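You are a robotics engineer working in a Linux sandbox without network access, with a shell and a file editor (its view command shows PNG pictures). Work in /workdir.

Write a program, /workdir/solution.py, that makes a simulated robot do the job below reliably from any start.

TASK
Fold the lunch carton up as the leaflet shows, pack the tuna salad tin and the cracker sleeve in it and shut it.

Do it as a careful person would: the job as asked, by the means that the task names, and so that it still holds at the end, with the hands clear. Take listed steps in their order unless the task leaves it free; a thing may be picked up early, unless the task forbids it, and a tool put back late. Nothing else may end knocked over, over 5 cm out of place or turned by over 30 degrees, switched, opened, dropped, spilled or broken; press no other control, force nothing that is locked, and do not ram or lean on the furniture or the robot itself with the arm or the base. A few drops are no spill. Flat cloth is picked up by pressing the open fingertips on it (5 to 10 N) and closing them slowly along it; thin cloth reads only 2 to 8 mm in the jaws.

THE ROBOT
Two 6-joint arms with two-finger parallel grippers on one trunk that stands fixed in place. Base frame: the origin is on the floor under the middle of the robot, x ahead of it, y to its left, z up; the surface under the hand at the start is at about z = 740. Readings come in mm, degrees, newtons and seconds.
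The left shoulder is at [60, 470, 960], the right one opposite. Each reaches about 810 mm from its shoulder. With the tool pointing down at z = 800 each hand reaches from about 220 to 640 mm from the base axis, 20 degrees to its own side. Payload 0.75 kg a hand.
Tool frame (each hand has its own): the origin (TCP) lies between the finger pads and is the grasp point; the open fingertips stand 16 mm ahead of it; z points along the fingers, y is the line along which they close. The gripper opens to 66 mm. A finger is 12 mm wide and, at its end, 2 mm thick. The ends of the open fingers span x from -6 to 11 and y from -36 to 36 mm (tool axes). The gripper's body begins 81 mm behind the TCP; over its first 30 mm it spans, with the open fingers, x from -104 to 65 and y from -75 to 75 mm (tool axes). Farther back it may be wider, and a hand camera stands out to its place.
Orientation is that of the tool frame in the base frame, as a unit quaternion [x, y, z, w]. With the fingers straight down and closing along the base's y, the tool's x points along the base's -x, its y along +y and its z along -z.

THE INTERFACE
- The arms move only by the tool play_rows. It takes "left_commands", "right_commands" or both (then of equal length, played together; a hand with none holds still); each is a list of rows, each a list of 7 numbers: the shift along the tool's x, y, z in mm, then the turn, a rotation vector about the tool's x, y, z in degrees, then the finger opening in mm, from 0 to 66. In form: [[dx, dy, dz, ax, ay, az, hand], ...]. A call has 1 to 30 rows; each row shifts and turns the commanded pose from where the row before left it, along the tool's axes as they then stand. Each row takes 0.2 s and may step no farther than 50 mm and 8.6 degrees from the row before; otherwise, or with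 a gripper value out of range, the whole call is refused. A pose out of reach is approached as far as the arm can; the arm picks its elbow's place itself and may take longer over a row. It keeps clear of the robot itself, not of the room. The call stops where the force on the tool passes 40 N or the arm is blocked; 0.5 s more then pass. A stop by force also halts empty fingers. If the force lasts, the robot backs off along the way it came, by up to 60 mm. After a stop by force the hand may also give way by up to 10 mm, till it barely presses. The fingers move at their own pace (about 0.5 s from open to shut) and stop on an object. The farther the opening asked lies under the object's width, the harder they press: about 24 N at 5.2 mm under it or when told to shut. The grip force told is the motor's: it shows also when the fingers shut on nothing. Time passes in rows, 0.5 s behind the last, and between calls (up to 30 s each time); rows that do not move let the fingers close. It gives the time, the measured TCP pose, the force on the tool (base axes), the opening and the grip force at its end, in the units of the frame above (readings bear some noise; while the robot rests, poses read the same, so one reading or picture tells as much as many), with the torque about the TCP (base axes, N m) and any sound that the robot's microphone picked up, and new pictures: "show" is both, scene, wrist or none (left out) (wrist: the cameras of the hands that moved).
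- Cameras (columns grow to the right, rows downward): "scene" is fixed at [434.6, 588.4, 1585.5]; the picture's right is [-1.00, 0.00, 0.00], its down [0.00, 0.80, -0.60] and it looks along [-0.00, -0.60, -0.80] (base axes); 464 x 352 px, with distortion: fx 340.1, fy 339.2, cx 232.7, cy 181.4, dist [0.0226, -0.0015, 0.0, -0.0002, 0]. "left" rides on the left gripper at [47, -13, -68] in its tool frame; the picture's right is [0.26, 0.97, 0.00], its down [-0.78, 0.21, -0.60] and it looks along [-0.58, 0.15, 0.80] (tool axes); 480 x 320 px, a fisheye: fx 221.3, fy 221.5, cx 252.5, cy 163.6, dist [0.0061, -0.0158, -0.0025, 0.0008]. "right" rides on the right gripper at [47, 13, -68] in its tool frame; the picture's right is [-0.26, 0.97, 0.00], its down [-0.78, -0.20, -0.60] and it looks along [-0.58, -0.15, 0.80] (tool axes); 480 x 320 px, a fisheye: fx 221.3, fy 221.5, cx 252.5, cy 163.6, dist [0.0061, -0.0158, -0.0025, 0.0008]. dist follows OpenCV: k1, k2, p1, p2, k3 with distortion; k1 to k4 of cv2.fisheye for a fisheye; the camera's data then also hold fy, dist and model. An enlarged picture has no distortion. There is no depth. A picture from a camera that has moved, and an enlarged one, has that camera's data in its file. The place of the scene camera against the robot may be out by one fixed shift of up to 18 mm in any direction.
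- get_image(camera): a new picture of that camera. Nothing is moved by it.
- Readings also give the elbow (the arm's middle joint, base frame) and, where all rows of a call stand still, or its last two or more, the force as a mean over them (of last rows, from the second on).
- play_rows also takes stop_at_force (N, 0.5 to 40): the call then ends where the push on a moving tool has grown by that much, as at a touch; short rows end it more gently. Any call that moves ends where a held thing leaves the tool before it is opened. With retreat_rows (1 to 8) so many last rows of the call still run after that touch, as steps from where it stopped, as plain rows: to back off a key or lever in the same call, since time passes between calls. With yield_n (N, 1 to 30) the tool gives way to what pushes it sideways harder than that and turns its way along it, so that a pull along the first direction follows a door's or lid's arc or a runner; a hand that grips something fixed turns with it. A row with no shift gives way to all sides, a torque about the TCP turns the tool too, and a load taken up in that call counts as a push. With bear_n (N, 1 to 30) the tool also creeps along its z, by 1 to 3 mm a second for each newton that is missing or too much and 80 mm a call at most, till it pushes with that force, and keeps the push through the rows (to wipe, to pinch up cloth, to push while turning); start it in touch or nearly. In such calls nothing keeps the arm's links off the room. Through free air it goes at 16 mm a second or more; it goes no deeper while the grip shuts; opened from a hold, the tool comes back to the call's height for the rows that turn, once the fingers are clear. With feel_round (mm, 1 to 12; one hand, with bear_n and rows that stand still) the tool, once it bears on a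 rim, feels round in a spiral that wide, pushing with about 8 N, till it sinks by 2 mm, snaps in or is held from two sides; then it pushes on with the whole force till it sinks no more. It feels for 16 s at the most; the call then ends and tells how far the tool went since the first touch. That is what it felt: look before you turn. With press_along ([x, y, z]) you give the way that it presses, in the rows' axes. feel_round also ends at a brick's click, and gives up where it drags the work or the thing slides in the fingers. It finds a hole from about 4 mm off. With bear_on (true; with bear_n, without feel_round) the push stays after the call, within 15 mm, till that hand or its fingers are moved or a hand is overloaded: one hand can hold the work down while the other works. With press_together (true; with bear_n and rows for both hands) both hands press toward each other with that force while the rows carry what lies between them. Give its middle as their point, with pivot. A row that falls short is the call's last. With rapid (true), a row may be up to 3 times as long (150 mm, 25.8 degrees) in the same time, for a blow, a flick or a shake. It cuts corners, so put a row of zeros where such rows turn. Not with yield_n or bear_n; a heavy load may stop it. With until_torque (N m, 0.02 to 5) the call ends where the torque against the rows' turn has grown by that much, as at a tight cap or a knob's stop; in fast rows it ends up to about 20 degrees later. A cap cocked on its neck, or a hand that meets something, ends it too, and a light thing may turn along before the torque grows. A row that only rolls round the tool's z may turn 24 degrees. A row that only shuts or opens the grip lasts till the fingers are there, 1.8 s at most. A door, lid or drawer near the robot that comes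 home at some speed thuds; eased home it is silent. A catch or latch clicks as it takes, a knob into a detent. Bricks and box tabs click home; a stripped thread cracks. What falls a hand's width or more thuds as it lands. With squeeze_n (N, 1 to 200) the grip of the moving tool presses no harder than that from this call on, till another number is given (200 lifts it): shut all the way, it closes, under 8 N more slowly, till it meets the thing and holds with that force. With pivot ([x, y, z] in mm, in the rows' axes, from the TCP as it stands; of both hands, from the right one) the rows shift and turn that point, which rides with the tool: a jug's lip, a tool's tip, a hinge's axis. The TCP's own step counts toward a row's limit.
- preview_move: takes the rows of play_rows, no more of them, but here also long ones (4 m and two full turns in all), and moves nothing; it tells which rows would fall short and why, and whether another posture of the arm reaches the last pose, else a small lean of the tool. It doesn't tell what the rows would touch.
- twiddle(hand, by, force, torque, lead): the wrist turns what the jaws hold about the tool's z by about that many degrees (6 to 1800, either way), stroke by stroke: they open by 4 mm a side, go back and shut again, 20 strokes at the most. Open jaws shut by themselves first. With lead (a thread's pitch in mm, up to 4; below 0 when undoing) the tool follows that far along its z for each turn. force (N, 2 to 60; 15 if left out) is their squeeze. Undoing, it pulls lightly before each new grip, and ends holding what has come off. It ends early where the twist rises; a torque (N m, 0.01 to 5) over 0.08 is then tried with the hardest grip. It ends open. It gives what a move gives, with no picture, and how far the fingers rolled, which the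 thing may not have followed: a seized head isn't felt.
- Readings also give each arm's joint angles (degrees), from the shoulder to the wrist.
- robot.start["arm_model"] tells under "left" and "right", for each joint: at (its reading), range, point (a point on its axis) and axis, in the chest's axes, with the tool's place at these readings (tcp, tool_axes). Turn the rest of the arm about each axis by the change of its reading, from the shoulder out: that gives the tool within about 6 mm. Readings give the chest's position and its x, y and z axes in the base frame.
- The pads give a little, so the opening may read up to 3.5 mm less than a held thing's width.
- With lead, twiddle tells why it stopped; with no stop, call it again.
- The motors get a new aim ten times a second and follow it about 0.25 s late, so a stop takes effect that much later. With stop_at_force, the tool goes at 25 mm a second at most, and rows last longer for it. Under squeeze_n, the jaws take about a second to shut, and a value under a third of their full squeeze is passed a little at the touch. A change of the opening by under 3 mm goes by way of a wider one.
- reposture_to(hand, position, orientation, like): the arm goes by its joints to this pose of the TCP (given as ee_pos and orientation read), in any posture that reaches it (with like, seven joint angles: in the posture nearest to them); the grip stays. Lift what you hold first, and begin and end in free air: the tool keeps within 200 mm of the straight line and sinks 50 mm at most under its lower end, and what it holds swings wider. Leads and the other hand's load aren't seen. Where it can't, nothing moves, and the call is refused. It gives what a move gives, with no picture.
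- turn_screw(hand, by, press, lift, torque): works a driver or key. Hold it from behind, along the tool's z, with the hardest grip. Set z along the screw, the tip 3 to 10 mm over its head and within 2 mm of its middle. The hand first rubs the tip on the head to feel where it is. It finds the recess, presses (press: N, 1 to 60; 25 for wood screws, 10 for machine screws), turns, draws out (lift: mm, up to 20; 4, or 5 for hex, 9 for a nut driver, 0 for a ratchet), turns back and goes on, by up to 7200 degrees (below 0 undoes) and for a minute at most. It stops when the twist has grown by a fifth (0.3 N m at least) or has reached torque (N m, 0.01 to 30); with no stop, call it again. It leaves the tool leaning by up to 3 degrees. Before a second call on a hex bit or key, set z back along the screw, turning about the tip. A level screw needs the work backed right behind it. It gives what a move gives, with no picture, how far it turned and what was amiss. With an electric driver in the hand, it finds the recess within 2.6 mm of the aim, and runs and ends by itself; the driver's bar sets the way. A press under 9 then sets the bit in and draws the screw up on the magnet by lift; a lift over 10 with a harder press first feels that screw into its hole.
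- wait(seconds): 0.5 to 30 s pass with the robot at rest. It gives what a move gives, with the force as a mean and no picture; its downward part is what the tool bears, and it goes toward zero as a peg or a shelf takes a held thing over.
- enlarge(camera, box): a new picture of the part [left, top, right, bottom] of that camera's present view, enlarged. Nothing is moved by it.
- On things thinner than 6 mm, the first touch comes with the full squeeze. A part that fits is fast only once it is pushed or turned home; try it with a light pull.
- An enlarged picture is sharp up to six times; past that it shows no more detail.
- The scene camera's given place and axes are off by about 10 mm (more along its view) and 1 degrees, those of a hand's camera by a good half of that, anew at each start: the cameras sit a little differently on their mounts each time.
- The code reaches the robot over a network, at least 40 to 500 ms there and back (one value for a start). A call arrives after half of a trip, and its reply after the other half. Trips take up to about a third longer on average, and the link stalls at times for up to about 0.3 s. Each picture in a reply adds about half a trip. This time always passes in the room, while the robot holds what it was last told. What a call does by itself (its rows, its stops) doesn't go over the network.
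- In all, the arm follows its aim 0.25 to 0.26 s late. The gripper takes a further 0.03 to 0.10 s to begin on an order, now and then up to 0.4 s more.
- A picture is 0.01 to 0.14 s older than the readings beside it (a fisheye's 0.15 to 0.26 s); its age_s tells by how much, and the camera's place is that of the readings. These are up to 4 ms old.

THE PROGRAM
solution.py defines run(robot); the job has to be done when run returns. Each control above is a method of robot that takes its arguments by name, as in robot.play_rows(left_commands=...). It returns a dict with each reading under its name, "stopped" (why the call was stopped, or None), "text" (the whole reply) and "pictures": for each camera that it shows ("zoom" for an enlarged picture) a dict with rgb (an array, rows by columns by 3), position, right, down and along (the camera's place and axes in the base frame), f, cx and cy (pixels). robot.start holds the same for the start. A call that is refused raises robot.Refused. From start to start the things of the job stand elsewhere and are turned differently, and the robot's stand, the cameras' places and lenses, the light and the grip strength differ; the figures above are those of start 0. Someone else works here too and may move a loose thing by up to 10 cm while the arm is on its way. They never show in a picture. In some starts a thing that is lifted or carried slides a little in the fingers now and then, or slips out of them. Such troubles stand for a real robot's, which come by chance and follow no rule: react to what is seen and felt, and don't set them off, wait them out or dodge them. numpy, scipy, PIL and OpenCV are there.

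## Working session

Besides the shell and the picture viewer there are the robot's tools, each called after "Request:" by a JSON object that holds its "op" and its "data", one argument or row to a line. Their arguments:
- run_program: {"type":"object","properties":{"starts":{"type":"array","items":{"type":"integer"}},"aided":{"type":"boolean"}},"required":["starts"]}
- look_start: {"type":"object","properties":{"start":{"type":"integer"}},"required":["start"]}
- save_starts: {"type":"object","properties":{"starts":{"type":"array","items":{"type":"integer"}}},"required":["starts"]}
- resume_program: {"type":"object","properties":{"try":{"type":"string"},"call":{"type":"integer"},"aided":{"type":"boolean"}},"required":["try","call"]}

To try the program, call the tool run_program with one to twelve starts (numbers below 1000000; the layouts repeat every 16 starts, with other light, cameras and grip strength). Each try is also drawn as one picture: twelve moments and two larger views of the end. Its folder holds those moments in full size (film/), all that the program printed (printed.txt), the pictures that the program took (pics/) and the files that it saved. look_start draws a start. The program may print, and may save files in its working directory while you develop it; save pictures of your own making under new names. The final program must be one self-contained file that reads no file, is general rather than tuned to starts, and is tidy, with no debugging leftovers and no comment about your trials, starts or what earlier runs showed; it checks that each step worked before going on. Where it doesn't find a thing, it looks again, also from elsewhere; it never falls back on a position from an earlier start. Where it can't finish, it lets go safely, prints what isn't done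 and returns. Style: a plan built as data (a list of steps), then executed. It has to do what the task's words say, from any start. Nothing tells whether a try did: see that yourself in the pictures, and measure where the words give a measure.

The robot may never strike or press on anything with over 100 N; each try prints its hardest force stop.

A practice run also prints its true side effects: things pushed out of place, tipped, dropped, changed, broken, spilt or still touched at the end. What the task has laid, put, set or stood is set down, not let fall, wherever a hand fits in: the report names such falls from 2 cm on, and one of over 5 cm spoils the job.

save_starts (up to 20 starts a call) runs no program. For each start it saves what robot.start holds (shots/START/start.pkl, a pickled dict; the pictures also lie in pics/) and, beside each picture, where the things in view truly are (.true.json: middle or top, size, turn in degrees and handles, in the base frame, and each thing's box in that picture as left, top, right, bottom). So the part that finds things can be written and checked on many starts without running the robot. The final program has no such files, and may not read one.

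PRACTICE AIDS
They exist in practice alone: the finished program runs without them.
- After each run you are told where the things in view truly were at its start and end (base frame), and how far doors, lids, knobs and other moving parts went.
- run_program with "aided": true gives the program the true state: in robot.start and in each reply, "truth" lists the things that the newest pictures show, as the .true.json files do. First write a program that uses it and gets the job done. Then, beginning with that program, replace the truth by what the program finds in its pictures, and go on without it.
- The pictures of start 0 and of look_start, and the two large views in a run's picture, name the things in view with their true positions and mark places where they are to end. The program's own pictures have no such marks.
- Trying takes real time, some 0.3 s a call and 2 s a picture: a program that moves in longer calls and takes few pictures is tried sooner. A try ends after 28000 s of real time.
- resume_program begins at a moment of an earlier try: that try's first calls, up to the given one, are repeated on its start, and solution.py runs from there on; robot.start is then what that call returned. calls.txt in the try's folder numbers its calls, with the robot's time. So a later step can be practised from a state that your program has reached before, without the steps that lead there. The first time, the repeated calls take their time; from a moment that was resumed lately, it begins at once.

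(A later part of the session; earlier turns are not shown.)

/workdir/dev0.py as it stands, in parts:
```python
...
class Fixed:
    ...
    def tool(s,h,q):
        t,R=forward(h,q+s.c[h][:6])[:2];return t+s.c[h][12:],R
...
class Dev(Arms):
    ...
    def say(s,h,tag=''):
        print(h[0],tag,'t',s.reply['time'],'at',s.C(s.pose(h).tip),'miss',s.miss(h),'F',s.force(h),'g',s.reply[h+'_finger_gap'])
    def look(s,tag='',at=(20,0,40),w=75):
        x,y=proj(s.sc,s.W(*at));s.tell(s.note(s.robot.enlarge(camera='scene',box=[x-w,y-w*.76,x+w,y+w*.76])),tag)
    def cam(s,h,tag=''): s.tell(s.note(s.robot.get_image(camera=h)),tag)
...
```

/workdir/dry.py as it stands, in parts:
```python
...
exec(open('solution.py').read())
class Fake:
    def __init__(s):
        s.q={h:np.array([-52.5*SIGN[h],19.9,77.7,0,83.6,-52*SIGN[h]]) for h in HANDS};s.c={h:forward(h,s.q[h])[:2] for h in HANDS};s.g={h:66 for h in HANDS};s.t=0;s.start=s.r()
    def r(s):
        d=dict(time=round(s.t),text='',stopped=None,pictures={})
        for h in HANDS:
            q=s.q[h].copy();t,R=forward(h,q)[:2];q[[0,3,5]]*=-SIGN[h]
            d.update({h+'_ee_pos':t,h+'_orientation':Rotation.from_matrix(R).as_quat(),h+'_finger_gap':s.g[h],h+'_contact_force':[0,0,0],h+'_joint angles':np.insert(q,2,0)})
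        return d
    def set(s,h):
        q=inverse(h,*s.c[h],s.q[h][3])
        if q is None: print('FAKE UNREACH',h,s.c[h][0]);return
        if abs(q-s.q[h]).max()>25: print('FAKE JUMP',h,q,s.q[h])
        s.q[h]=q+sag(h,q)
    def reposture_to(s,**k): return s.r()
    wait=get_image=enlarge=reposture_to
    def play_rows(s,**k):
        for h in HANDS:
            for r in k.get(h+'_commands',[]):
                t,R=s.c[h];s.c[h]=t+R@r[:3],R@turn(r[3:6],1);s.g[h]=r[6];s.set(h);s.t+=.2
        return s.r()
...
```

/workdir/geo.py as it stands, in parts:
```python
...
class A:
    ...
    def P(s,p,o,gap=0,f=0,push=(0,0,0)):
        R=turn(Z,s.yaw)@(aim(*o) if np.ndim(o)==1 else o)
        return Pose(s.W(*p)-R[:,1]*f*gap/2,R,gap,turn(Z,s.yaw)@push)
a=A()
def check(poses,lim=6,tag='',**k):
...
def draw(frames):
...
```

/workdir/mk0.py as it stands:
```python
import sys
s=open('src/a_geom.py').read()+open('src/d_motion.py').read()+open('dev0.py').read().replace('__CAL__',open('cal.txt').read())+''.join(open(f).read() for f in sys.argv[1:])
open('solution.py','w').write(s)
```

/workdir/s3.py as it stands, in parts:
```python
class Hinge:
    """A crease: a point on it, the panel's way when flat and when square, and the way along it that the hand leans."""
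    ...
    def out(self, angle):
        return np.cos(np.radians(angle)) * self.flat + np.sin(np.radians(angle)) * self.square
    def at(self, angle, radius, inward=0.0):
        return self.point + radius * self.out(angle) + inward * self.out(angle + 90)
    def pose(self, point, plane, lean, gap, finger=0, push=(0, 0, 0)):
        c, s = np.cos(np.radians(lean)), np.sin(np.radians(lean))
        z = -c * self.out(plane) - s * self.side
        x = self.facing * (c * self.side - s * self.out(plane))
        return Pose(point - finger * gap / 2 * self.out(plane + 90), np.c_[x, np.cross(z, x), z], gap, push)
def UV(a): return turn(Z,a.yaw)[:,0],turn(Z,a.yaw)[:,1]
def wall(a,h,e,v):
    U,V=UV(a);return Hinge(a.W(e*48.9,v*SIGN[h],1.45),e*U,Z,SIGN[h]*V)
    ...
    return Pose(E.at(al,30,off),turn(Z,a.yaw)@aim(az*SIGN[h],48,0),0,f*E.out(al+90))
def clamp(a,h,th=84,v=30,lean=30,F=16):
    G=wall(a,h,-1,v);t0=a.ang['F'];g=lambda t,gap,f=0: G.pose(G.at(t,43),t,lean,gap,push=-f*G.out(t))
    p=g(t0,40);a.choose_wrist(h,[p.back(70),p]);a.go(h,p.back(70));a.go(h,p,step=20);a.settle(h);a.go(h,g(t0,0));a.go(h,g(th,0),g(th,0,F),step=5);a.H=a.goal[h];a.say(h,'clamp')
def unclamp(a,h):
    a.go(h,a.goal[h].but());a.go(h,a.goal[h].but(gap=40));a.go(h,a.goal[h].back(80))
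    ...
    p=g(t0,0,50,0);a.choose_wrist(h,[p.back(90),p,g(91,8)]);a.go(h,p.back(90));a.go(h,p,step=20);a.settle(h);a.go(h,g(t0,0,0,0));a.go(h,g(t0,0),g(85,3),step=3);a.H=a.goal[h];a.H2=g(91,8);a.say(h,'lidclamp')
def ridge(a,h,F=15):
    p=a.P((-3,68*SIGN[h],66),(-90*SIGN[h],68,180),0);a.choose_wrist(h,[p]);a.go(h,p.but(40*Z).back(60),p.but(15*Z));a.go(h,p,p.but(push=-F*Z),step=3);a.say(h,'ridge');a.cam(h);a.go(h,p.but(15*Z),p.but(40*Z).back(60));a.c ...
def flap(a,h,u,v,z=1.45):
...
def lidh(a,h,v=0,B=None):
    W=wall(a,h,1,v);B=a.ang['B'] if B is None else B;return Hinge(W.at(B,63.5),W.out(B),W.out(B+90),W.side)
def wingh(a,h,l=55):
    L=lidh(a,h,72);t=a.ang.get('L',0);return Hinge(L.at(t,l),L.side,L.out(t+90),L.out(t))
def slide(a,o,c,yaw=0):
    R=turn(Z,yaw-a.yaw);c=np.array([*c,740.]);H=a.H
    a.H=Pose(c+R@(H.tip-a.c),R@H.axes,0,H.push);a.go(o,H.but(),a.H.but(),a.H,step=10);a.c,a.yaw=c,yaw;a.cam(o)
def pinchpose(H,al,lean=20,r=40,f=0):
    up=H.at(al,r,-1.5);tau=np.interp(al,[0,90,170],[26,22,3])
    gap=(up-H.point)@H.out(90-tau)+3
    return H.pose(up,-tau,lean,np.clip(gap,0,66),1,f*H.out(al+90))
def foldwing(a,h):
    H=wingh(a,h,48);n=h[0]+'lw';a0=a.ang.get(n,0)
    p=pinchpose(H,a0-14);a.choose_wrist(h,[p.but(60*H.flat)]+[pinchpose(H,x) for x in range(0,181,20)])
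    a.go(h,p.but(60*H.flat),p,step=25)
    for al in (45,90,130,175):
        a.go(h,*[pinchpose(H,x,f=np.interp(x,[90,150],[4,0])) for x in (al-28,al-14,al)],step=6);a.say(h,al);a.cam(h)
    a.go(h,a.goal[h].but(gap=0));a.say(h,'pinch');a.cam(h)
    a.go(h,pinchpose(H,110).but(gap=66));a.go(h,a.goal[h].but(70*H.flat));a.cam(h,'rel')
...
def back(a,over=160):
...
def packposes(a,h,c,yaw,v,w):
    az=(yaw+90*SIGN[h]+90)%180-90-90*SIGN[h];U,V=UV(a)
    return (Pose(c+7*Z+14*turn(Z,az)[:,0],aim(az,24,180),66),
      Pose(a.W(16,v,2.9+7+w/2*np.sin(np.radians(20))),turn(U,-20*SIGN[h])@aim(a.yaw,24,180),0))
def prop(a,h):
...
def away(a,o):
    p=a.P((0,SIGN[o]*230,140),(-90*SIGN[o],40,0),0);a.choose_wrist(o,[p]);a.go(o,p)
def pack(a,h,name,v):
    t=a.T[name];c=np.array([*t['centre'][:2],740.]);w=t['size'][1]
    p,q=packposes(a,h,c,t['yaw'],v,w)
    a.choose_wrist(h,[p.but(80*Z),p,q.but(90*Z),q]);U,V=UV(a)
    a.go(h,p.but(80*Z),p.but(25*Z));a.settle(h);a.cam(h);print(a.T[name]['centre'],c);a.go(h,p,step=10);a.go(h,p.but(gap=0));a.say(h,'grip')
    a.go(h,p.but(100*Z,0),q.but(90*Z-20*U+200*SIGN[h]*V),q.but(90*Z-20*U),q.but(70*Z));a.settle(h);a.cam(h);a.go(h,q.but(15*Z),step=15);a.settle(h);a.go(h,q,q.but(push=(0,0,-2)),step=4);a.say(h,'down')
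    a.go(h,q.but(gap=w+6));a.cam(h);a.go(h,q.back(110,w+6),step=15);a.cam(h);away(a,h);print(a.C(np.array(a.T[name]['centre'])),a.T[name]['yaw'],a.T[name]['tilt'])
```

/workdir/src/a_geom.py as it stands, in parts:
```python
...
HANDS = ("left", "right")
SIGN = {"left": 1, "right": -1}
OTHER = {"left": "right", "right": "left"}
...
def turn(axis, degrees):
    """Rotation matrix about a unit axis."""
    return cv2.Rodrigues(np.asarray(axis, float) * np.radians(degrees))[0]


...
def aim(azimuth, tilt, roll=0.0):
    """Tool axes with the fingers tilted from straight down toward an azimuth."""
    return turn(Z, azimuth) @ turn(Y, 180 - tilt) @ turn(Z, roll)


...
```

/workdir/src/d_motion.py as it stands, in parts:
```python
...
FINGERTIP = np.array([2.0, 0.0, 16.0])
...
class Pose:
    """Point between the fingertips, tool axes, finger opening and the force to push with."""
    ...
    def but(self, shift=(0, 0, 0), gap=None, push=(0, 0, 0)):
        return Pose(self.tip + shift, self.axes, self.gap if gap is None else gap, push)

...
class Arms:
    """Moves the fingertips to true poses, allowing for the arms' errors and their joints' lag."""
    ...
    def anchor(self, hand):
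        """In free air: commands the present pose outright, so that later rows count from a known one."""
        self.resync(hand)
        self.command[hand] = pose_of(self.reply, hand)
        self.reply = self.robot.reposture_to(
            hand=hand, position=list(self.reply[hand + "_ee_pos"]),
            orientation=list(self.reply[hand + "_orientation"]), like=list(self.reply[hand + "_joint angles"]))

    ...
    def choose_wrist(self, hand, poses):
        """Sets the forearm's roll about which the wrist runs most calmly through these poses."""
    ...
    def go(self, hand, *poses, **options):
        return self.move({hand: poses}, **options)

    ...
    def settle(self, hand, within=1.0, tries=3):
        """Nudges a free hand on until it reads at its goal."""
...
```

```bash
cd /workdir
python3 - <<'E'
s=open('s3.py').read()
s=s.replace("p=a.P((-3,68*SIGN[h],66),(-90*SIGN[h],68,180),0)","p=a.P((-3,69*SIGN[h],66),(-90*SIGN[h],57,180),0)").replace("def ridge(a,h,F=15)","def ridge(a,h,F=10)")
s+='''def tuckh(a,h,v,B,plane):
    L=lidh(a,h,v,B);return Hinge(L.at(plane-B,94),L.out(plane-B),L.out(plane-B+90),L.side)
def tuckpose(a,h,B,plane,T,gap=0):
    H=tuckh(a,h,42,B,plane);return H.pose(H.at(T,20),T,55,gap)
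def foldtuck(a,h,top=115):
    B=a.ang['B'];pl=B+a.ang.get('L',0);g=lambda T,gap=0,pl=pl: tuckpose(a,h,B,pl,T,gap)
    p=g(0,40);a.choose_wrist(h,[p.back(80)]+[g(t) for t in range(0,121,20)]);a.go(h,p.back(80));a.go(h,p,step=20);a.settle(h);a.go(h,g(0));a.say(h,'grip')
    for t in (30,70,top): a.go(h,g(t-20),g(t-10),g(t),step=5);a.say(h,t);a.cam(h)
    a.go(h,g(95),g(75),g(60),step=5);a.go(h,g(60,30));a.go(h,g(60,30).but(80*SIGN[h]*UV(a)[1]));a.cam(h,'rel')
def shutpose(a,h,B,phi,T,rl=35,rt=40,gap=None,tau=None,f=0,v=0):
    H=tuckh(a,h,v,B,180-phi);H.facing=-1
    rear=H.at(0,-rl,-1.5);front=H.at(T,rt,-1.5);d=front-rear
    plane=np.degrees(np.arctan2(d@H.square,d@H.flat))-90 if tau is None else phi-90+tau
    return H.pose(rear,plane,10,min(66,np.linalg.norm(d)) if gap is None else gap,-1,f*H.square)
'''
open('s3.py','w').write(s)
s=open('dry.py').read()
s=s.replace("class Fake:","""G={};exec(open('geo.py').read(),G);worst={}
def audit(s):
    f=sys._getframe(2)
    while f.f_code.co_name in ('play','move','mv','go','settle','braced'): f=f.f_back
    PP={}
    for h in HANDS:
        t,R=MODEL.tool(h,s.q[h]);PP[h]=G['parts'](h,Pose(t+R@FINGERTIP,R,s.g[h]))
    o=[('table',h,n,P[:,2].min()-740,24) for h in HANDS for n,P in PP[h].items() if n[0] not in 'tf']
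    o+=[('stand',h,n,np.hypot(np.maximum(P[:,0]-150,0),np.maximum(P[:,2]-890,0)).min(),40) for h in HANDS for n,P in PP[h].items()]
    L,R=[np.vstack(list(PP[h].values()))[::7] for h in HANDS]
    o+=[('hands','','',G['cKDTree'](R).query(L,distance_upper_bound=30)[0].min(),22)]
    for *k,v,lim in o:
        k=(f.f_code.co_name,f.f_lineno,*k)
        if v<min(lim,worst.get(k,99)): worst[k]=v
MODEL=Fixed(0)
class Fake:""")
s=s.replace("""        for h in HANDS:
            for r in k.get(h+'_commands',[]):
                t,R=s.c[h];s.c[h]=t+R@r[:3],R@turn(r[3:6],1);s.g[h]=r[6];s.set(h);s.t+=.2
""","""        hs=[h for h in HANDS if h+'_commands' in k]
        for rs in zip(*[k[h+'_commands'] for h in hs]):
            for h,r in zip(hs,rs):
                t,R=s.c[h];s.c[h]=t+R@r[:3],R@turn(r[3:6],1);s.g[h]=r[6];s.set(h)
            s.t+=.2;audit(s)
""")
s+="for k,v in worst.items(): print('CLOSE',*k,round(v))\n"
open('dry.py','w').write(s)
E
cat > g1.py <<'E'
exec(open('geo.py').read());exec(open('s3.py').read())
a.ang=dict(B=84,F=88,L=0);a.c[0]=370
K=dict(F=88,lfe=90,lbe=90,rfe=90,rbe=90,low=90,row=90,lwt=90,rwt=90,liw=90,riw=90)
h='left';G=wall(a,'right',-1,40);cl=G.pose(G.at(88,43),88,45,3)
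check({'right':cl},B=84,**K)
for T in (0,40,80,115): check({h:tuckpose(a,h,84,84,T,3),'right':cl},tag=T,B=84,T=T,**K)
fr=[]
for B,phi,T,rt in ((84,96,58,35),(86,80,90,40),(90,65,112,42),(90,50,116,42),(90,30,116,42)):
    k=dict(B=B,L=180-phi-B,T=T,llw=93,rlw=93,**K);P={h:shutpose(a,h,B,phi,T,rt=rt)}
    if phi>55: P['right']=cl
    check(P,tag=(phi,round(P[h].gap)),**k);fr.append((P,k))
draw(fr[::2])
for h in HANDS:
    q=packposes(a,h,a.c,-90,-33*SIGN[h],52)[1]
    for z in (0,40,80): check({h:q.but(z*Z,58)},tag='pack',B=84,**K)
E
python3 g1.py
```

```text
 R[114, -81, -27, 47], tip+/F 0, tip-/F 0, f+/F 0, f+/rfe 4, f+/row 5, f-/F 0, f-/rfe 2, f-/row 3, f-/rwt 0, f-/riw 0
0 L[89, -66, 52, 94], tip+/T 0, tip-/T 0, f+/T 0, f-/T 0, R[114, -81, -27, 47], tip+/F 0, tip-/F 0, f+/F 0, f+/rfe 4, f+/row 5, f-/F 0, f-/rfe 2, f-/row 3, f-/rwt 0, f-/riw 0, hands tip- 126
40 L[111, 66, -26, -10], tip+/T 0, tip-/T 0, f+/T 0, f-/T 0, R[114, -81, -27, 47], tip+/F 0, tip-/F 0, f+/F 0, f+/rfe 4, f+/row 5, f-/F 0, f-/rfe 2, f-/row 3, f-/rwt 0, f-/riw 0, hands f- 111
80 L[122, 11, -51, 71], tip+/T 0, tip-/T 0, f+/T 0, f-/T 0, R[114, -81, -27, 47], tip+/F 0, tip-/F 0, f+/F 0, f+/rfe 4, f+/row 5, f-/F 0, f-/rfe 2, f-/row 3, f-/rwt 0, f-/riw 0, hands hous 107
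115 L[117, 10, -82, 103], tip+/T 0, tip-/T 0, f+/T 0, f-/T 0, R[114, -81, -27, 47], tip+/F 0, tip-/F 0, f+/F 0, f+/rfe 4, f+/row 5, f-/F 0, f-/rfe 2, f-/row 3, f-/rwt 0, f-/riw 0, hands f+ 115
(96, 63) L UNREACH, tip+/T 0, tip-/L 0, f+/T 6, f-/L 6, R[114, -81, -27, 47], tip+/F 0, tip-/F 0, f+/F 0, f+/rfe 4, f+/row 5, f-/F 0, f-/rfe 2, f-/row 3, f-/rwt 0, f-/riw 0, hands tip+ 83
(80, 55) L UNREACH, tip+/T 0, tip-/L 0, f+/T 5, f-/L 5, R[114, -81, -27, 47], tip+/F 0, tip-/F 0, f+/F 0, f+/rfe 4, f+/row 5, f-/F 0, f-/rfe 2, f-/row 3, f-/rwt 0, f-/riw 0, hands f+ 49
(65, 46) L[62, -8, 69, -141], tip+/T 0, tip-/L 0, f+/T 5, f-/L 3, R[114, -81, -27, 47], tip+/F 0, tip-/F 0, f+/F 0, f+/rfe 4, f+/row 5, f-/F 0, f-/T 0, f-/rfe 2, f-/row 3, f-/rwt 0, f-/riw 0, f-/rlw 0, hands f+ 29
(50, 44) L[79, 11, 50, -155], tip+/T 0, tip-/L 0, f+/T 5, f-/L 3
(30, 44) L[92, 47, 40, 171], tip+/T 0, tip-/L 0, f+/T 5, f-/L 3
pack L[81, 27, 27, 93], f+/riw 5, rail/F 2
pack L[81, 23, 31, 97]
pack L[80, 20, 36, 100]
pack R[81, -27, 27, -93], f-/liw 5, rail/F 2
pack R[81, -23, 31, -97]
pack R[80, -20, 36, -100]
```

View /workdir/v/m.png

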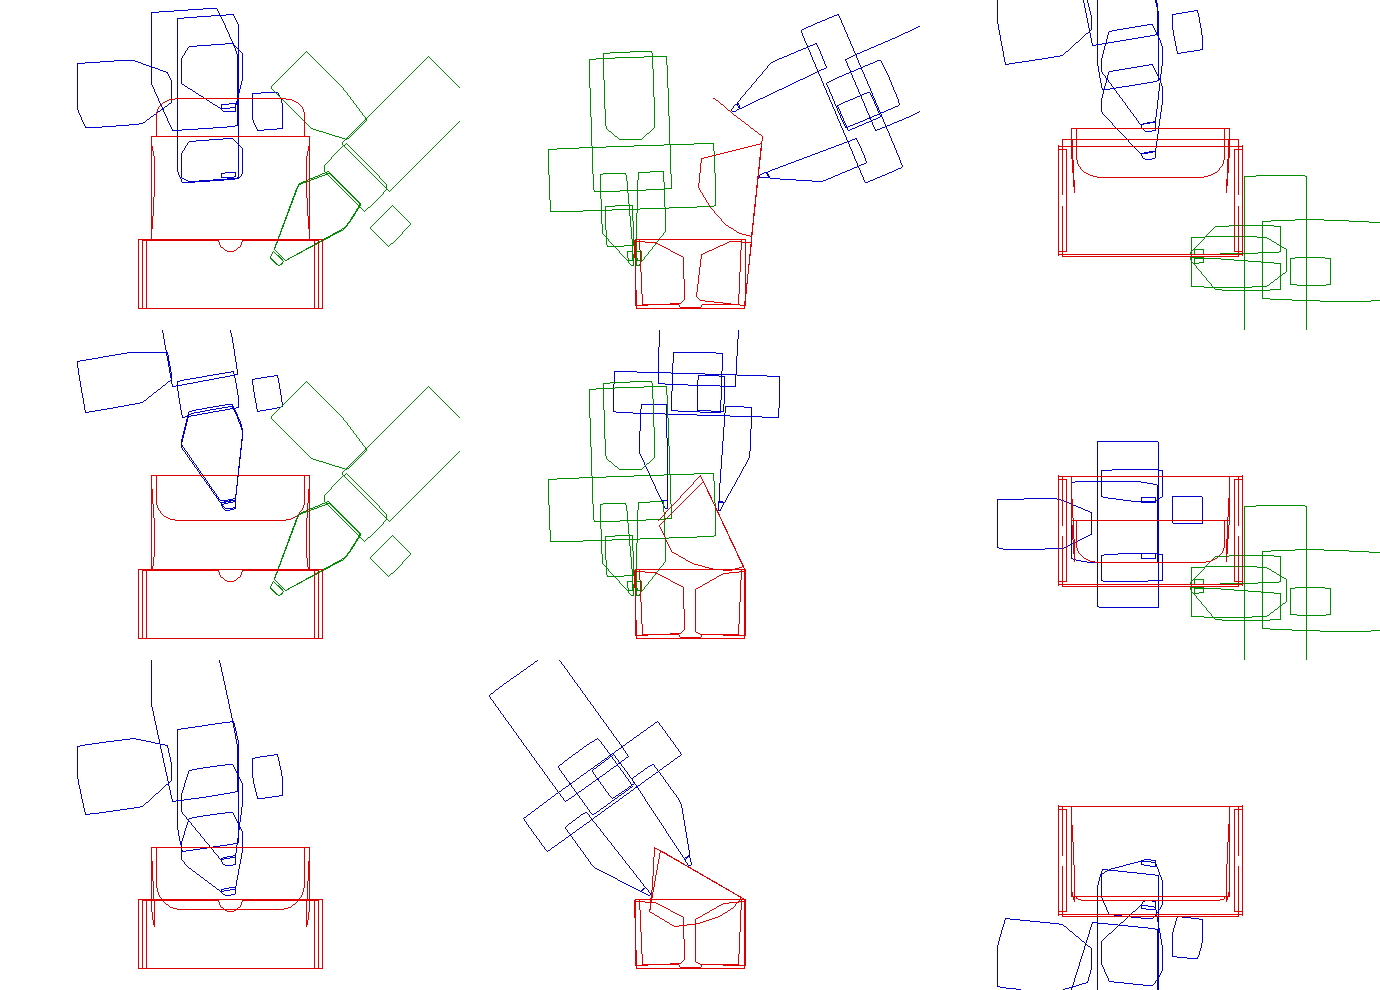

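```bash
cd /workdir && cat > g1.py <<'E'
exec(open('geo.py').read());exec(open('s3.py').read())
a.ang=dict(B=84,F=88,L=0);a.c[0]=345
K=dict(F=88,lfe=90,lbe=90,rfe=90,rbe=90,low=90,row=90,lwt=90,rwt=90,liw=90,riw=90)
h='left';G=wall(a,'right',-1,30);cl=G.pose(G.at(88,43),88,38,3)
check({'right':cl},B=84,T=115,lim=9,**K)
G=wall(a,'left',-1,22);G.facing=-1;c2=G.pose(G.at(88,43),88,3,3)
for al in (0,90,130,172): check({'left':c2,'right':pinchpose(wingh(a,'right',48),al)},lim=9,B=84,T=58,llw=94,rlw=al,**K)
rp=a.P((-15,69,66),(-90,57,180),0);h='right'
for B,phi,T,rt,tau in ((84,96,58,35,-20),(84,96,116,42,-20),(86,80,116,42,-12),(90,60,116,42,5),(90,45,116,42,15),(90,30,116,42,25)):
    k=dict(B=B,L=180-phi-B,T=T,llw=93,rlw=93,**K);P={h:shutpose(a,h,B,phi,T,rt=rt,tau=tau,v=-15)}
    if phi>55: P['left']=rp
    check(P,tag=(phi,round(P[h].gap)),**k)
h='left';q=packposes(a,h,a.c,-90,-33*SIGN[h],52)[1]
draw([({h:q.but(gap=58)},dict(B=84,**K))])
E
python3 g1.py
```

```text
 R[113, 72, 21, -102], tip+/F 0, tip-/F 0, f+/F 0, f-/F 0, rail/T 4
 L[83, 0, 55, -153], tip+/F 0, tip-/F 0, f+/F 0, f-/F 0, R[84, 72, 83, 54], tip-/rlw 0, f-/rlw 0, hands cam 117
 L[83, 0, 55, -153], tip+/F 0, tip-/F 0, f+/F 0, f-/F 0, R[92, 79, 75, 52], tip+/L 0, tip+/rlw 5, tip-/rlw 0, f+/L 0, f+/rlw 3, f-/rlw 5, hands cam 60
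 L[83, 0, 55, -153], tip+/F 0, tip-/F 0, f+/F 0, f-/F 0, R[97, 88, 65, 51], tip+/L 0, tip-/rlw 0, f+/L 0, f+/rlw 3, f-/rlw 4, hands rail 53
 L[83, 0, 55, -153], tip+/F 0, tip-/F 0, f+/F 0, f-/F 0, R[100, -81, -57, -132], tip+/L 0, tip+/rlw 5, tip-/L 6, tip-/rlw 0, f+/L 0, f+/rlw 4, f-/L 5, f-/rlw 1, hands rail 51
(96, 63) R[21, 22, 101, 144], tip+/L 0, f+/L 2, f-/T 1, L[121, 71, -43, 148], tip+/low 4, tip+/lwt 0, tip+/liw 0, tip-/low 4, tip-/lwt 0, tip-/liw 0, f+/low 0, f+/lwt 0, f+/liw 1, f-/low 0, f-/lwt 0, f-/liw 1, hands cam 85
(96, 44) R UNREACH, tip+/L 0, tip-/T 0, f+/L 2, f-/T 0, L[121, 71, -43, 148], tip+/low 4, tip+/lwt 0, tip+/liw 0, tip-/low 4, tip-/lwt 0, tip-/liw 0, f+/low 0, f+/lwt 0, f+/liw 1, f-/low 0, f-/lwt 0, f-/liw 1, hands cam 86
(80, 44) R[45, 16, 84, 141], tip+/L 0, tip-/T 0, f+/L 3, f-/T 4, L[121, 71, -43, 148], tip+/low 4, tip+/lwt 0, tip+/liw 0, tip-/low 4, tip-/lwt 0, tip-/liw 0, f+/low 0, f+/lwt 0, f+/liw 1, f-/low 0, f-/lwt 0, f-/liw 1, hands cam 77
(60, 44) R[69, 1, 61, 148], tip+/L 0, tip-/T 0, f+/L 3, f-/T 5, L[121, 71, -43, 148], tip+/low 4, tip+/lwt 0, tip+/liw 0, tip+/llw 0, tip-/low 4, tip-/lwt 0, tip-/liw 0, tip-/llw 0, f+/low 0, f+/lwt 0, f+/liw 1, f+/llw 1, f-/low 0, f-/lwt 0, f-/liw 1, f-/llw 1, hands cam 61
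(45, 44) R[79, -11, 51, 159], tip+/L 0, tip-/T 2, f+/L 4
(30, 44) R[86, -28, 44, 174], tip+/L 0, tip-/T 4, f+/L 4
```

View /workdir/v/m.png

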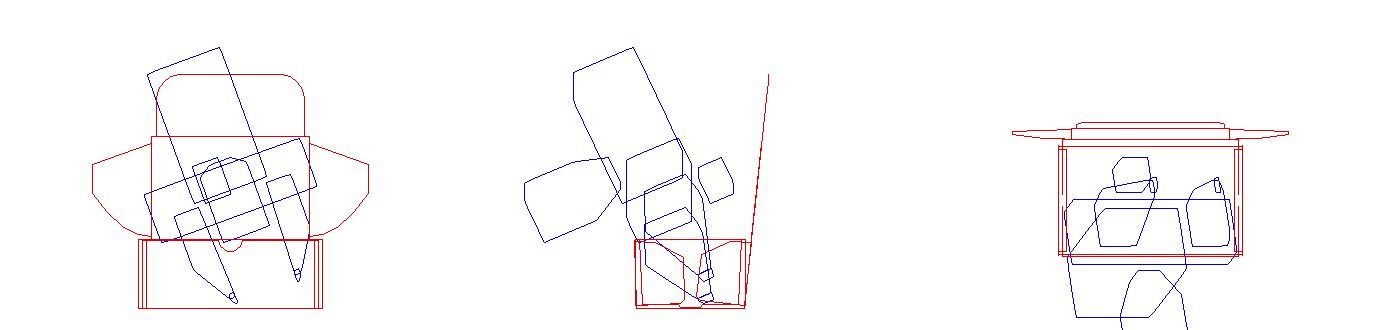

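```bash
cd /workdir && python3 - <<'E'
s=open('s3.py').read()
s=s[:s.index('def shutpose')]
s+='''def shutpose(a,h,B,phi,T,tau,v=-10,gap=None):
    H=tuckh(a,h,v,B,180-phi);H.facing=-1
    front=H.at(T,42,-1.5);plane=phi-90+tau
    g=((front-H.point)@H.square+1.5)/np.cos(np.radians(plane))
    return H.pose(front,plane,12,gap or g,1)
def presspose(a,h,B,phi,tau,f=0):
    H=tuckh(a,h,-10,B,180-phi);H.facing=-1
    return H.pose(H.at(0,-38,-1.5),phi-90+tau,12,66,-1,f*H.square)
def ridgehold(a,h):
    p=a.P((-24,69*SIGN[h],66),(-90*SIGN[h],57,180),0);a.choose_wrist(h,[p]);a.go(h,p.but(40*Z).back(60),p.but(15*Z));a.go(h,p,p.but(push=-16*Z),step=3);a.say(h,'ridgehold');a.H=p
def shut(a,h):
    o=OTHER[h];ridgehold(a,o);a.cam(o);B=a.ang['B'];f0=180-B-a.ang.get('L',0);T=a.ang.get('T',58);g=lambda *k,**kw: shutpose(a,h,*k,**kw)
    p=g(B,f0,T-10,80-f0,gap=56);a.choose_wrist(h,[p.but(25*Z),g(90,60,116,0),g(90,28,116,28)]);V=UV(a)[1]*SIGN[h]
    a.go(h,p.but(20*Z+130*V),p.but(20*Z),p);a.cam(h)
    a.go(h,*[g(B,f0,t,80-f0,gap=48) for t in (70,85,100)],g(B,f0,112,80-f0),step=4);a.say(h,'tuck');a.cam(h)
    a.go(h,g(88,85,114,-10),g(92,75,116,-5),g(92,65,116,0),step=4);a.say(h,65);a.cam(h)
    a.go(o,a.H.but(15*Z),a.H.but(40*Z).back(80));a.cam(o)
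    for f in (50,40,28): a.go(h,g(91,f+5,116,(60-f)*.75),g(91,f,116,(65-f)*.75),step=3);a.say(h,f);a.cam(o)
    a.go(h,a.goal[h].but());a.go(h,*[presspose(a,h,88,f,f*.7+8) for f in (26,20,14,8,2)],step=3);a.cam(o)
    a.go(h,presspose(a,h,88,-2,6,3),step=2);a.say(h,'press');a.cam(o);a.robot.wait(seconds=25);a.cam(o)
    a.go(h,a.goal[h].but(70*Z),step=8);a.cam(o);a.robot.wait(seconds=15);a.cam(o);a.cam(h)
'''
s=s.replace("np.sin(np.radians(20))),turn(U,-20*SIGN[h])@aim(a.yaw,24,180)","np.sin(np.radians(16))),turn(U,-16*SIGN[h])@aim(a.yaw,21,180)").replace("aim(az,24,180)","aim(az,21,180)")
s=s.replace("def clamp(a,h,th=84,v=30,lean=30,F=16):\n    G=wall(a,h,-1,v);","def clamp(a,h,th=84,v=30,lean=30,F=16):\n    G=wall(a,h,-1,v);G.facing=1 if lean>20 else -1;")
open('s3.py','w').write(s)
E
cat > g1.py <<'E'
exec(open('geo.py').read());exec(open('s3.py').read())
a.ang=dict(B=84,F=88,L=0);a.c[0]=345
K=dict(F=88,lfe=90,lbe=90,rfe=90,rbe=90,low=90,row=90,lwt=90,rwt=90,liw=90,riw=90)
for h,v,w in (('left',-31,52),('right',33,48)):
    q=packposes(a,h,a.c,-90,v,w)[1]
    for z in (0,10,40,80): check({h:q.but(z*Z,w+4)},tag='pack',lim=12,B=86,**K)
E
python3 g1.py
cat > e.py <<'E'
def run(robot):
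    Arms.anchor=Arms.resync
    a=Dev(robot);a.ang.update(F=88,B=84);a.look();unclamp(a,'left');away(a,'left');away(a,'right');del Arms.anchor;Arms.anchor=AN
    for h in HANDS: a.anchor(h)
    a.look()
    pack(a,'left','tuna salad tin',-31);pack(a,'right','cracker sleeve',33)
    clamp(a,'right',88,30,38);slide(a,'right',(360,50),0);foldtuck(a,'left');foldwing(a,'left');away(a,'left');unclamp(a,'right');away(a,'right');a.look()
    clamp(a,'left',88,22,3);slide(a,'left',(345,-50),0);foldwing(a,'right');away(a,'right');unclamp(a,'left');away(a,'left');a.look()
    shut(a,'right')
AN=Arms.anchor
E
python3 mk0.py s3.py e.py && python3 dry.py 403,29,-8
```

```text
pack L[81, 22, 32, 97], tip-/table 7, f+/rfe 11, f+/row 11, f+/rwt 6, f+/riw 5, f-/F 10, rail/F 9, cam/L 10
pack L[81, 21, 33, 98], f+/rwt 9, f+/riw 7, f-/F 11, cam/L 11
pack L[80, 20, 37, 100]
pack L[79, 18, 42, 102]
pack R[80, -22, 33, -97], tip+/table 7, f+/F 10, f-/lfe 10, f-/low 11, f-/lwt 6, f-/liw 4, rail/F 8, cam/L 10
pack R[80, -21, 34, -98], f+/F 11, f-/lwt 9, f-/liw 7, cam/L 11
pack R[80, -20, 37, -100]
pack R[78, -18, 42, -102]
away 477 left err 0.1 -0/99/-52 -45/60/111
away 477 right err 0.1 0/84/52 -121/-41/80
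[433, 342, 749] [433. 342. 740.]
away 477 left err 0.1 11/33/120 -45/60/111
[-13.9 314.1   9. ] -69 0
pack 482 right err 0.2 -122/-41/81 30/44/78 37/35/69
[360, -313, 749] [ 360. -313.  740.]
pack 483 right err 0.6 41/31/64 -21/26/-98 -17/50/-99
away 477 right err 0.1 -19/47/-94 59/37/-100
[   5.  -344.7    9. ] -81 0
foldtuck 491 left err 0.5 -45/60/111 118/-64/-82
foldwing 414 left err 0.1 48/-47/34 117/-93/130 113/-89/126
away 477 left err 0.1 107/-80/134 -51/51/114
clamp 363 left err 0.1 -51/51/114 2/58/-150
away 477 left err 0.0 2/71/-157 124/-44/-78
ridgehold 503 left err 0.1 124/-44/-78 -95/39/-50 -107/36/-41Traceback (most recent call last):
  File "/workdir/dry.py", line 53, in <module>
    f=Fake();run(f);print('ok',f.t)
             ~~~^^^
  File "<string>", line 523, in run
  File "<string>", line 511, in shut
  File "<string>", line 249, in go
  File "/workdir/dry.py", line 48, in mv
    Q=np.array([s.aimed[h]]+[s.solve(h,p) for p in ps]);e=max(np.linalg.norm(rotvec(s.model.tool(h,q)[1].T@p.axes)) for q,p in zip(Q[1:],ps))
                             ~~~~~~~^^^^^
  File "<string>", line 169, in solve
Trouble: the right hand can't reach [329. -40. 824.]
```

```bash
cd /workdir && sed -i 's/B,180-phi);H.facing=-1/B,180-phi)/' s3.py && python3 mk0.py s3.py e.py && python3 dry.py 403,29,-8 | tail -n +14
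```

```text
clamp 363 left err 0.1 -51/51/114 2/58/-150
away 477 left err 0.0 2/71/-157 124/-44/-78
ridgehold 503 left err 0.1 124/-44/-78 -95/39/-50 -107/36/-41
ok 156.19999999999968
CLOSE ridgehold 503 table left hous 18
CLOSE shut 507 table left hous 18
CLOSE shut 508 table left hous 18
CLOSE shut 509 table left hous 18
```

Request:
{"op": "resume_program", "data": {
  "try": "061_start0",
  "call": 309,
  "aided": true
}}

```text
start 0: the program ran to its end; ended at 856 s after 158 calls; force stops 0; side effects: none; picture: runs/062_start0/film.png
truly, at the start (base frame, mm): lunch carton middle [382.0, -1.0, 741.0], turned -92.0 degrees; tuna salad tin middle [433.0, 342.0, 749.0], turned -69.0 degrees; lunch carton inside top [386.0, -1.0, 743.0], turned -92.0 degrees; cracker sleeve middle [360.0, -313.0, 749.0], turned -81.0 degrees; lunch carton left front ear middle [306.0, 102.0, 741.0], turned to -0.0 degrees (shut 90.0, open 0.0); lunch carton left outer wall middle [386.0, 114.0, 741.0], turned to -0.0 degrees (shut 90.0, open 0.0); lunch carton left wall top middle [387.0, 148.0, 741.0], turned to -0.0 degrees (shut 90.0, open 0.0); lunch carton left inner wall middle [388.0, 182.0, 741.0], turned to -0.0 degrees (shut 90.0, open 0.0); lunch carton right wall top middle [377.0, -151.0, 741.0], turned to -0.0 degrees (shut 90.0, open 0.0); lunch carton right front ear middle [300.0, -100.0, 741.0], turned to -0.0 degrees (shut 90.0, open 0.0); lunch carton right inner wall middle [376.0, -185.0, 741.0], turned to -0.0 degrees (shut 90.0, open 0.0); lunch carton right outer wall middle [378.0, -116.0, 741.0], turned to -0.0 degrees (shut 90.0, open 0.0); lunch carton front wall middle [302.0, 1.0, 741.0], turned to 0.0 degrees (shut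 90.0, open 0.0); lunch carton left back ear middle [464.0, 97.0, 741.0], turned to 0.0 degrees (shut 90.0, open 0.0); lunch carton right back ear middle [458.0, -105.0, 741.0], turned to 0.0 degrees (shut 90.0, open 0.0); lunch carton back wall middle [463.0, -4.0, 741.0], turned to -0.0 degrees (shut 90.0, open 0.0)
truly, at the end (base frame, mm): lunch carton middle [227.0, -53.0, 741.0], turned -89.0 degrees; tuna salad tin middle [232.0, -93.0, 752.0], turned 1.0 degrees; lunch carton inside top [231.0, -53.0, 743.0], turned -89.0 degrees; cracker sleeve middle [232.0, -18.0, 752.0], turned -180.0 degrees; lunch carton tuck flap middle [233.0, -53.0, 901.0], turned to 76.1 degrees (shut 90.0, open 0.0); lunch carton lid middle [267.0, -53.0, 851.0], turned to 7.2 degrees (shut 90.0, open 0.0); lunch carton left lid wing middle [266.0, 42.0, 851.0], turned to 0.7 degrees (shut 90.0, open 0.0); lunch carton right lid wing middle [250.0, -139.0, 848.0], turned to 53.4 degrees (shut 90.0, open 0.0); lunch carton left wall top middle [226.0, 27.0, 804.0], turned to 93.6 degrees (shut 90.0, open 0.0); lunch carton right wall top middle [228.0, -133.0, 805.0], turned to 87.0 degrees (shut 90.0, open 0.0); lunch carton back wall middle [275.0, -53.0, 773.0], turned to 91.2 degrees (shut 90.0, open 0.0); lunch carton front wall middle [178.0, -54.0, 773.0], turned to 90.1 degrees (shut 90.0, open 0.0); lunch carton left outer wall middle [226.0, 30.0, 773.0], turned to 89.6 degrees (shut 90.0, open 0.0); lunch carton right inner wall middle [227.0, -130.0, 774.0], turned to 92.3 degrees (shut 90.0, open 0.0); lunch carton right outer wall middle [228.0, -137.0, 773.0], turned to 89.6 degrees (shut 90.0, open 0.0); lunch carton right front ear middle [200.0, -134.0, 771.0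], turned to 89.4 degrees (shut 90.0, open 0.0)
truly, parts that move: lunch carton left front ear turns from 90 (shut) to 0 (open) degrees: -0 at the start, -0 to 89.8 on the way, 89.4 at the end; lunch carton left outer wall turns from 90 (shut) to 0 (open) degrees: -0 at the start, -0 to 90.3 on the way, 89.6 at the end; lunch carton left wall top turns from 90 (shut) to 0 (open) degrees: -0 at the start, -0 to 93.7 on the way, 93.6 at the end; lunch carton left inner wall turns from 90 (shut) to 0 (open) degrees: -0 at the start, -0 to 90.5 on the way, 85.6 at the end; lunch carton right wall top turns from 90 (shut) to 0 (open) degrees: -0 at the start, -0 to 88.6 on the way, 87 at the end; lunch carton right front ear turns from 90 (shut) to 0 (open) degrees: -0 at the start, -0 to 90.5 on the way, 89.4 at the end; lunch carton right inner wall turns from 90 (shut) to 0 (open) degrees: -0 at the start, -0 to 102.4 on the way, 92.3 at the end; lunch carton right outer wall turns from 90 (shut) to 0 (open) degrees: -0 at the start, -0 to 90.4 on the way, 89.6 at the end
rlw=96 row=90 rwt=88
r pinch t 751.9 at [ 45.3 -71.3 112.2] miss [ 18.7 -17.6  -0.8] F [ 4.4 -8.1 -1.8] g 0.0
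  LOOK  [364.8 -39.9] 11.3 0 F=83 T=125 lfe=89 liw=90 low=90 lwt=89 rbe=89 riw=92 rlw=96 row=90 rwt=88
  LOOK rel [358.8 -42.8] 7.4 0 B=89 F=83 T=130 lfe=89 liw=90 low=90 lwt=89 rbe=89 rfe=89 rlw=54 row=90 rwt=87
  LOOK  [354.  -53.8] 1.3 0 T=75 lfe=89 liw=90 low=90 lwt=89 rbe=89 rfe=89 riw=92 rlw=54 row=90 rwt=87
l ridgehold t 779.9 at [-23.9  70.9  65.1] miss [ 0.1  1.9 -0.9] F [-0.3  1.3 15.5] g 0.0
  LOOK  [354.  -53.9] 1.2 0 B=89 F=84 T=75 lfe=90 liw=86 low=90 lwt=93 riw=92 rlw=54 rwt=87
  LOOK  [354.  -53.9] 1.2 0 B=89 F=84 T=75 liw=86 low=90 lwt=94 rfe=89 riw=92 rlw=54 rwt=87
r tuck t 786.9 at [ 33.2  10.3 142.9] miss [0.5 0.3 1.5] F [-0.1  0.3  4.1] g 41.8
  LOOK  [354.  -53.9] 1.2 0 B=89 F=84 T=110 liw=86 low=90 lwt=94 rbe=89 riw=92 rlw=54 rwt=87
r 65 t 790.8 at [  7.5   9.2 122.9] miss [ 6.2 -0.6  4.5] F [5.3 3.9 1.3] g 41.8
  LOOK  [353.  -54.3] 0.7 0 B=91 F=84 L=16 T=120 lfe=90 liw=86 low=90 lwt=94 riw=92 rlw=54 rwt=87
  LOOK  [347.  -54.3] 0.5 0 B=91 F=84 L=12 T=123 lfe=90 low=90 lwt=94 rbe=89 riw=92 rlw=54 rwt=87
r 50 t 796.5 at [ -3.4  10.5 112. ] miss [5.3 0.5 8.4] F [4.7 4.1 1.1] g 46.9
  LOOK  [332. -54.] 2.1 0 B=91 F=84 L=14 T=129 lfe=90 low=90 lwt=94 riw=92 rlw=54 row=90 rwt=87
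r 40 t 799.9 at [-11.2   8.8  94.5] miss [ 2.6 -1.1  2. ] F [ 3.2  4.9 -0.7] g 46.8
  LOOK  [300.3 -56. ] 2.3 0 B=91 F=84 L=10 T=76 lfe=89 low=90 lwt=94 rbe=89 riw=92 rlw=54 rwt=87
r 28 t 803.6 at [-12.4   9.   79.9] miss [ 4.4 -0.8  1.5] F [ 1.9 -0.3  5.8] g 48.5
  LOOK  [270.  -57.2] 4.1 0 B=91 F=84 L=20 T=85 lfe=89 low=90 lwt=94 rbe=89 riw=92 rlw=54 rwt=87
  LOOK  [234.2 -54. ] 3.7 0 B=91 F=86 L=11 T=95 low=90 lwt=94 rbe=89 riw=92 rlw=53 row=90 rwt=87
  TEXT ["right hand out of reach, approached as far as the arm can: row 1 (row 1: the arm would meet the robot's body; short by 5.0 mm and 0.0 degrees)"]
r press t 811.1 at [13.3  4.9 71.8] miss [0. 0. 0.] F [ 2.8 -3.   7.2] g 66.0
  LOOK  [234.2 -54. ] 3.7 0 B=91 F=86 L=11 T=95 low=90 lwt=94 rbe=89 riw=92 rlw=53 row=90 rwt=87
  LOOK  [233.8 -54. ] 3.7 0 B=91 F=86 L=11 T=97 low=90 lwt=94 rbe=89 riw=92 rlw=53 row=90 rwt=87
  LOOK  [227.  -53.3] 0.7 0 B=91 F=90 L=7 T=76 lfe=89 low=90 lwt=94 riw=92 rlw=53 row=90 rwt=87
  LOOK  [227.  -53.3] 0.7 0 B=91 F=90 L=7 T=76 lfe=89 low=90 lwt=94 riw=92 rlw=53 row=90 rwt=87
  LOOK  [227.  -53.3] 0.7 0 B=91 F=90 L=7 T=76 low=90 lwt=94 rbe=89 riw=92 rlw=53 row=90 rwt=87
```

```bash
cd /workdir && head -52 runs/062_start0/printed.txt | sed -E 's/ [lr](fe|be|ow|iw|wt)=[0-9]+//g' | cut -c1-150
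```

```text
  LOOK  [402.2  28.7] -7.6 0 B=83 F=88
  LOOK  [398.  32.] -6.2 0
  LOOK  [398.  32.] -6.2 0
[433.0, 342.0, 749.0] [433. 342. 740.]
l grip t 588.4 at [  6.4 297.9   6.8] miss [-1.7 -1.5 -0.2] F [-1.7  0.7  3.6] g 51.4
  LOOK  [398.   31.8] -6.3 0 B=83 F=88
l down t 607.0 at [ 16.5 -29.2  15.4] miss [ 0.7  1.5 -1.7] F [-2.6  3.7  1.6] g 51.4
  LOOK  [398.   31.8] -6.2 0 B=83 F=88
  LOOK  [398.   31.8] -6.2 0 B=83 F=88
[  1.2 -29.9  12. ] -7.0 0
  LOOK  [398.  32.] -6.2 0
[365.0, -236.0, 749.0] [ 365. -236.  740.]
r grip t 627.2 at [ -10.6 -258.4    3.9] miss [-3.1 -1.6 -3.1] F [-4.1 -3.   3.8] g 47.0
  LOOK  [398.   31.8] -6.2 0 B=83 F=88
r down t 645.2 at [18.8 34.6 17.4] miss [3.  1.3 0.9] F [0.9 1.9 2.1] g 47.0
  LOOK  [397.8  29. ] -6.1 0 B=83 F=88
  LOOK  [397.8  29. ] -6.1 0 B=83 F=88
[ 7.5 35.  12. ] 174.0 0
r clamp t 661.2 at [-53.1 -31.1  41.5] miss [-2.8 -0.8 -3. ] F [ 0.5  1.7 14. ] g 2.3
  LOOK  [364.   47.9] -0.7 0 B=83 F=88
l grip t 672.4 at [ 68.6  40.9 176.7] miss [-0.3 -1.1 -1.1] F [-5.4  4.6  1. ] g 2.0
l 30 t 674.7 at [ 56.6  40.  176.3] miss [-2.  -1.9 -0. ] F [ 5.2 -2.7 -3. ] g 2.2
  LOOK  [364.9  47.3] -1.0 0 B=83 F=88 L=3 T=25
l 70 t 678.4 at [ 46.6  41.3 166.2] miss [-2.1 -0.7 -0.6] F [0.1 0.5 4.4] g 2.0
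  LOOK  [365.   47.1] -1.2 0 B=83 F=87 T=67
l 115 t 681.1 at [ 48.4  42.3 151.7] miss [0.6 0.3 0.1] F [-4.4  2.5  5.6] g 2.0
  LOOK  [365.   47.1] -1.2 0 B=83 F=87 T=114
  LOOK rel [364.   47.3] -0.7 0 B=83 F=87 T=58
l 45 t 694.4 at [ 50.   92.1 112.7] miss [-2.6 -1.1 -0.5] F [ 9.2 -0.4 -3. ] g 39.4
  LOOK  [364.   47.7] -0.7 3 B=91 F=90 llw=13
l 90 t 696.5 at [ 48.6  69.7 117. ] miss [8.1 4.1 2.6] F [10.1 -0.1 -2.8] g 40.0
  LOOK  [362.8  48.2] -0.2 5 F=91 L=9 llw=6
l 130 t 698.5 at [ 52.5  47.8 114.7] miss [6.9 4.6 0.6] F [ 7.4 -0.4 -3.8] g 28.6
  LOOK  [361.9  48.7] 0.2 5 B=91 F=91 L=6 llw=10
l 175 t 700.4 at [ 64.2  34.6 111.2] miss [ 2.1  4.8 -1.2] F [ 6.2  1.  -4.6] g 6.2
  LOOK  [362.   48.1] 0.0 4 B=91 F=91 T=57 llw=3
l pinch t 702.0 at [ 63.1  35.  110.6] miss [ 1.2  4.4 -1.8] F [-0.4  2.  -4.5] g 0.0
  LOOK  [362.   48.1] 0.0 4 B=91 F=91 T=57 llw=3
  LOOK rel [353.2  56. ] 6.1 5 B=91 F=91 llw=4
  LOOK  [353.   52.8] 2.8 0 T=57
l clamp t 731.6 at [-48.8  22.2  46. ] miss [1.6 0.3 1.6] F [ 5.3 -7.7 10.5] g 2.6
  LOOK  [354.  -53.1] 1.2 0 B=90 F=85 T=125
r 45 t 743.7 at [ 37.  -91.2 112.5] miss [-5.2  1.9 -0.8] F [ 6.7 -0.8 -4.3] g 39.7
  LOOK  [353.8 -53. ] 1.1 0 B=90 F=85 T=125 rlw=53
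r 90 t 746.3 at [ 33.5 -69.1 112.6] miss [ 3.1 -3.2 -1.1] F [ 6.3 -2.2 -5. ] g 41.2
  LOOK  [353.8 -53. ] 1.0 0 F=85 T=126 rlw=85
r 130 t 748.9 at [ 45.8 -59.7 112.5] miss [ 12.2 -15.2  -1.1] F [ 5.4 -9.2 -1. ] g 32.9
  LOOK  [358.7 -48.1] 5.2 0 F=85 T=126 rlw=96
r 175 t 750.8 at [ 58.9 -60.2 112.2] miss [ 19.  -18.6  -0.8] F [ 7.4 -7.7 -2.3] g 6.4
  LOOK  [364.6 -40.2] 10.8 0 F=83 T=126 rlw=96
r pinch t 751.9 at [ 45.3 -71.3 112.2] miss [ 18.7 -17.6  -0.8] F [ 4.4 -8.1 -1.8] g 0.0
  LOOK  [364.8 -39.9] 11.3 0 F=83 T=125 rlw=96
```

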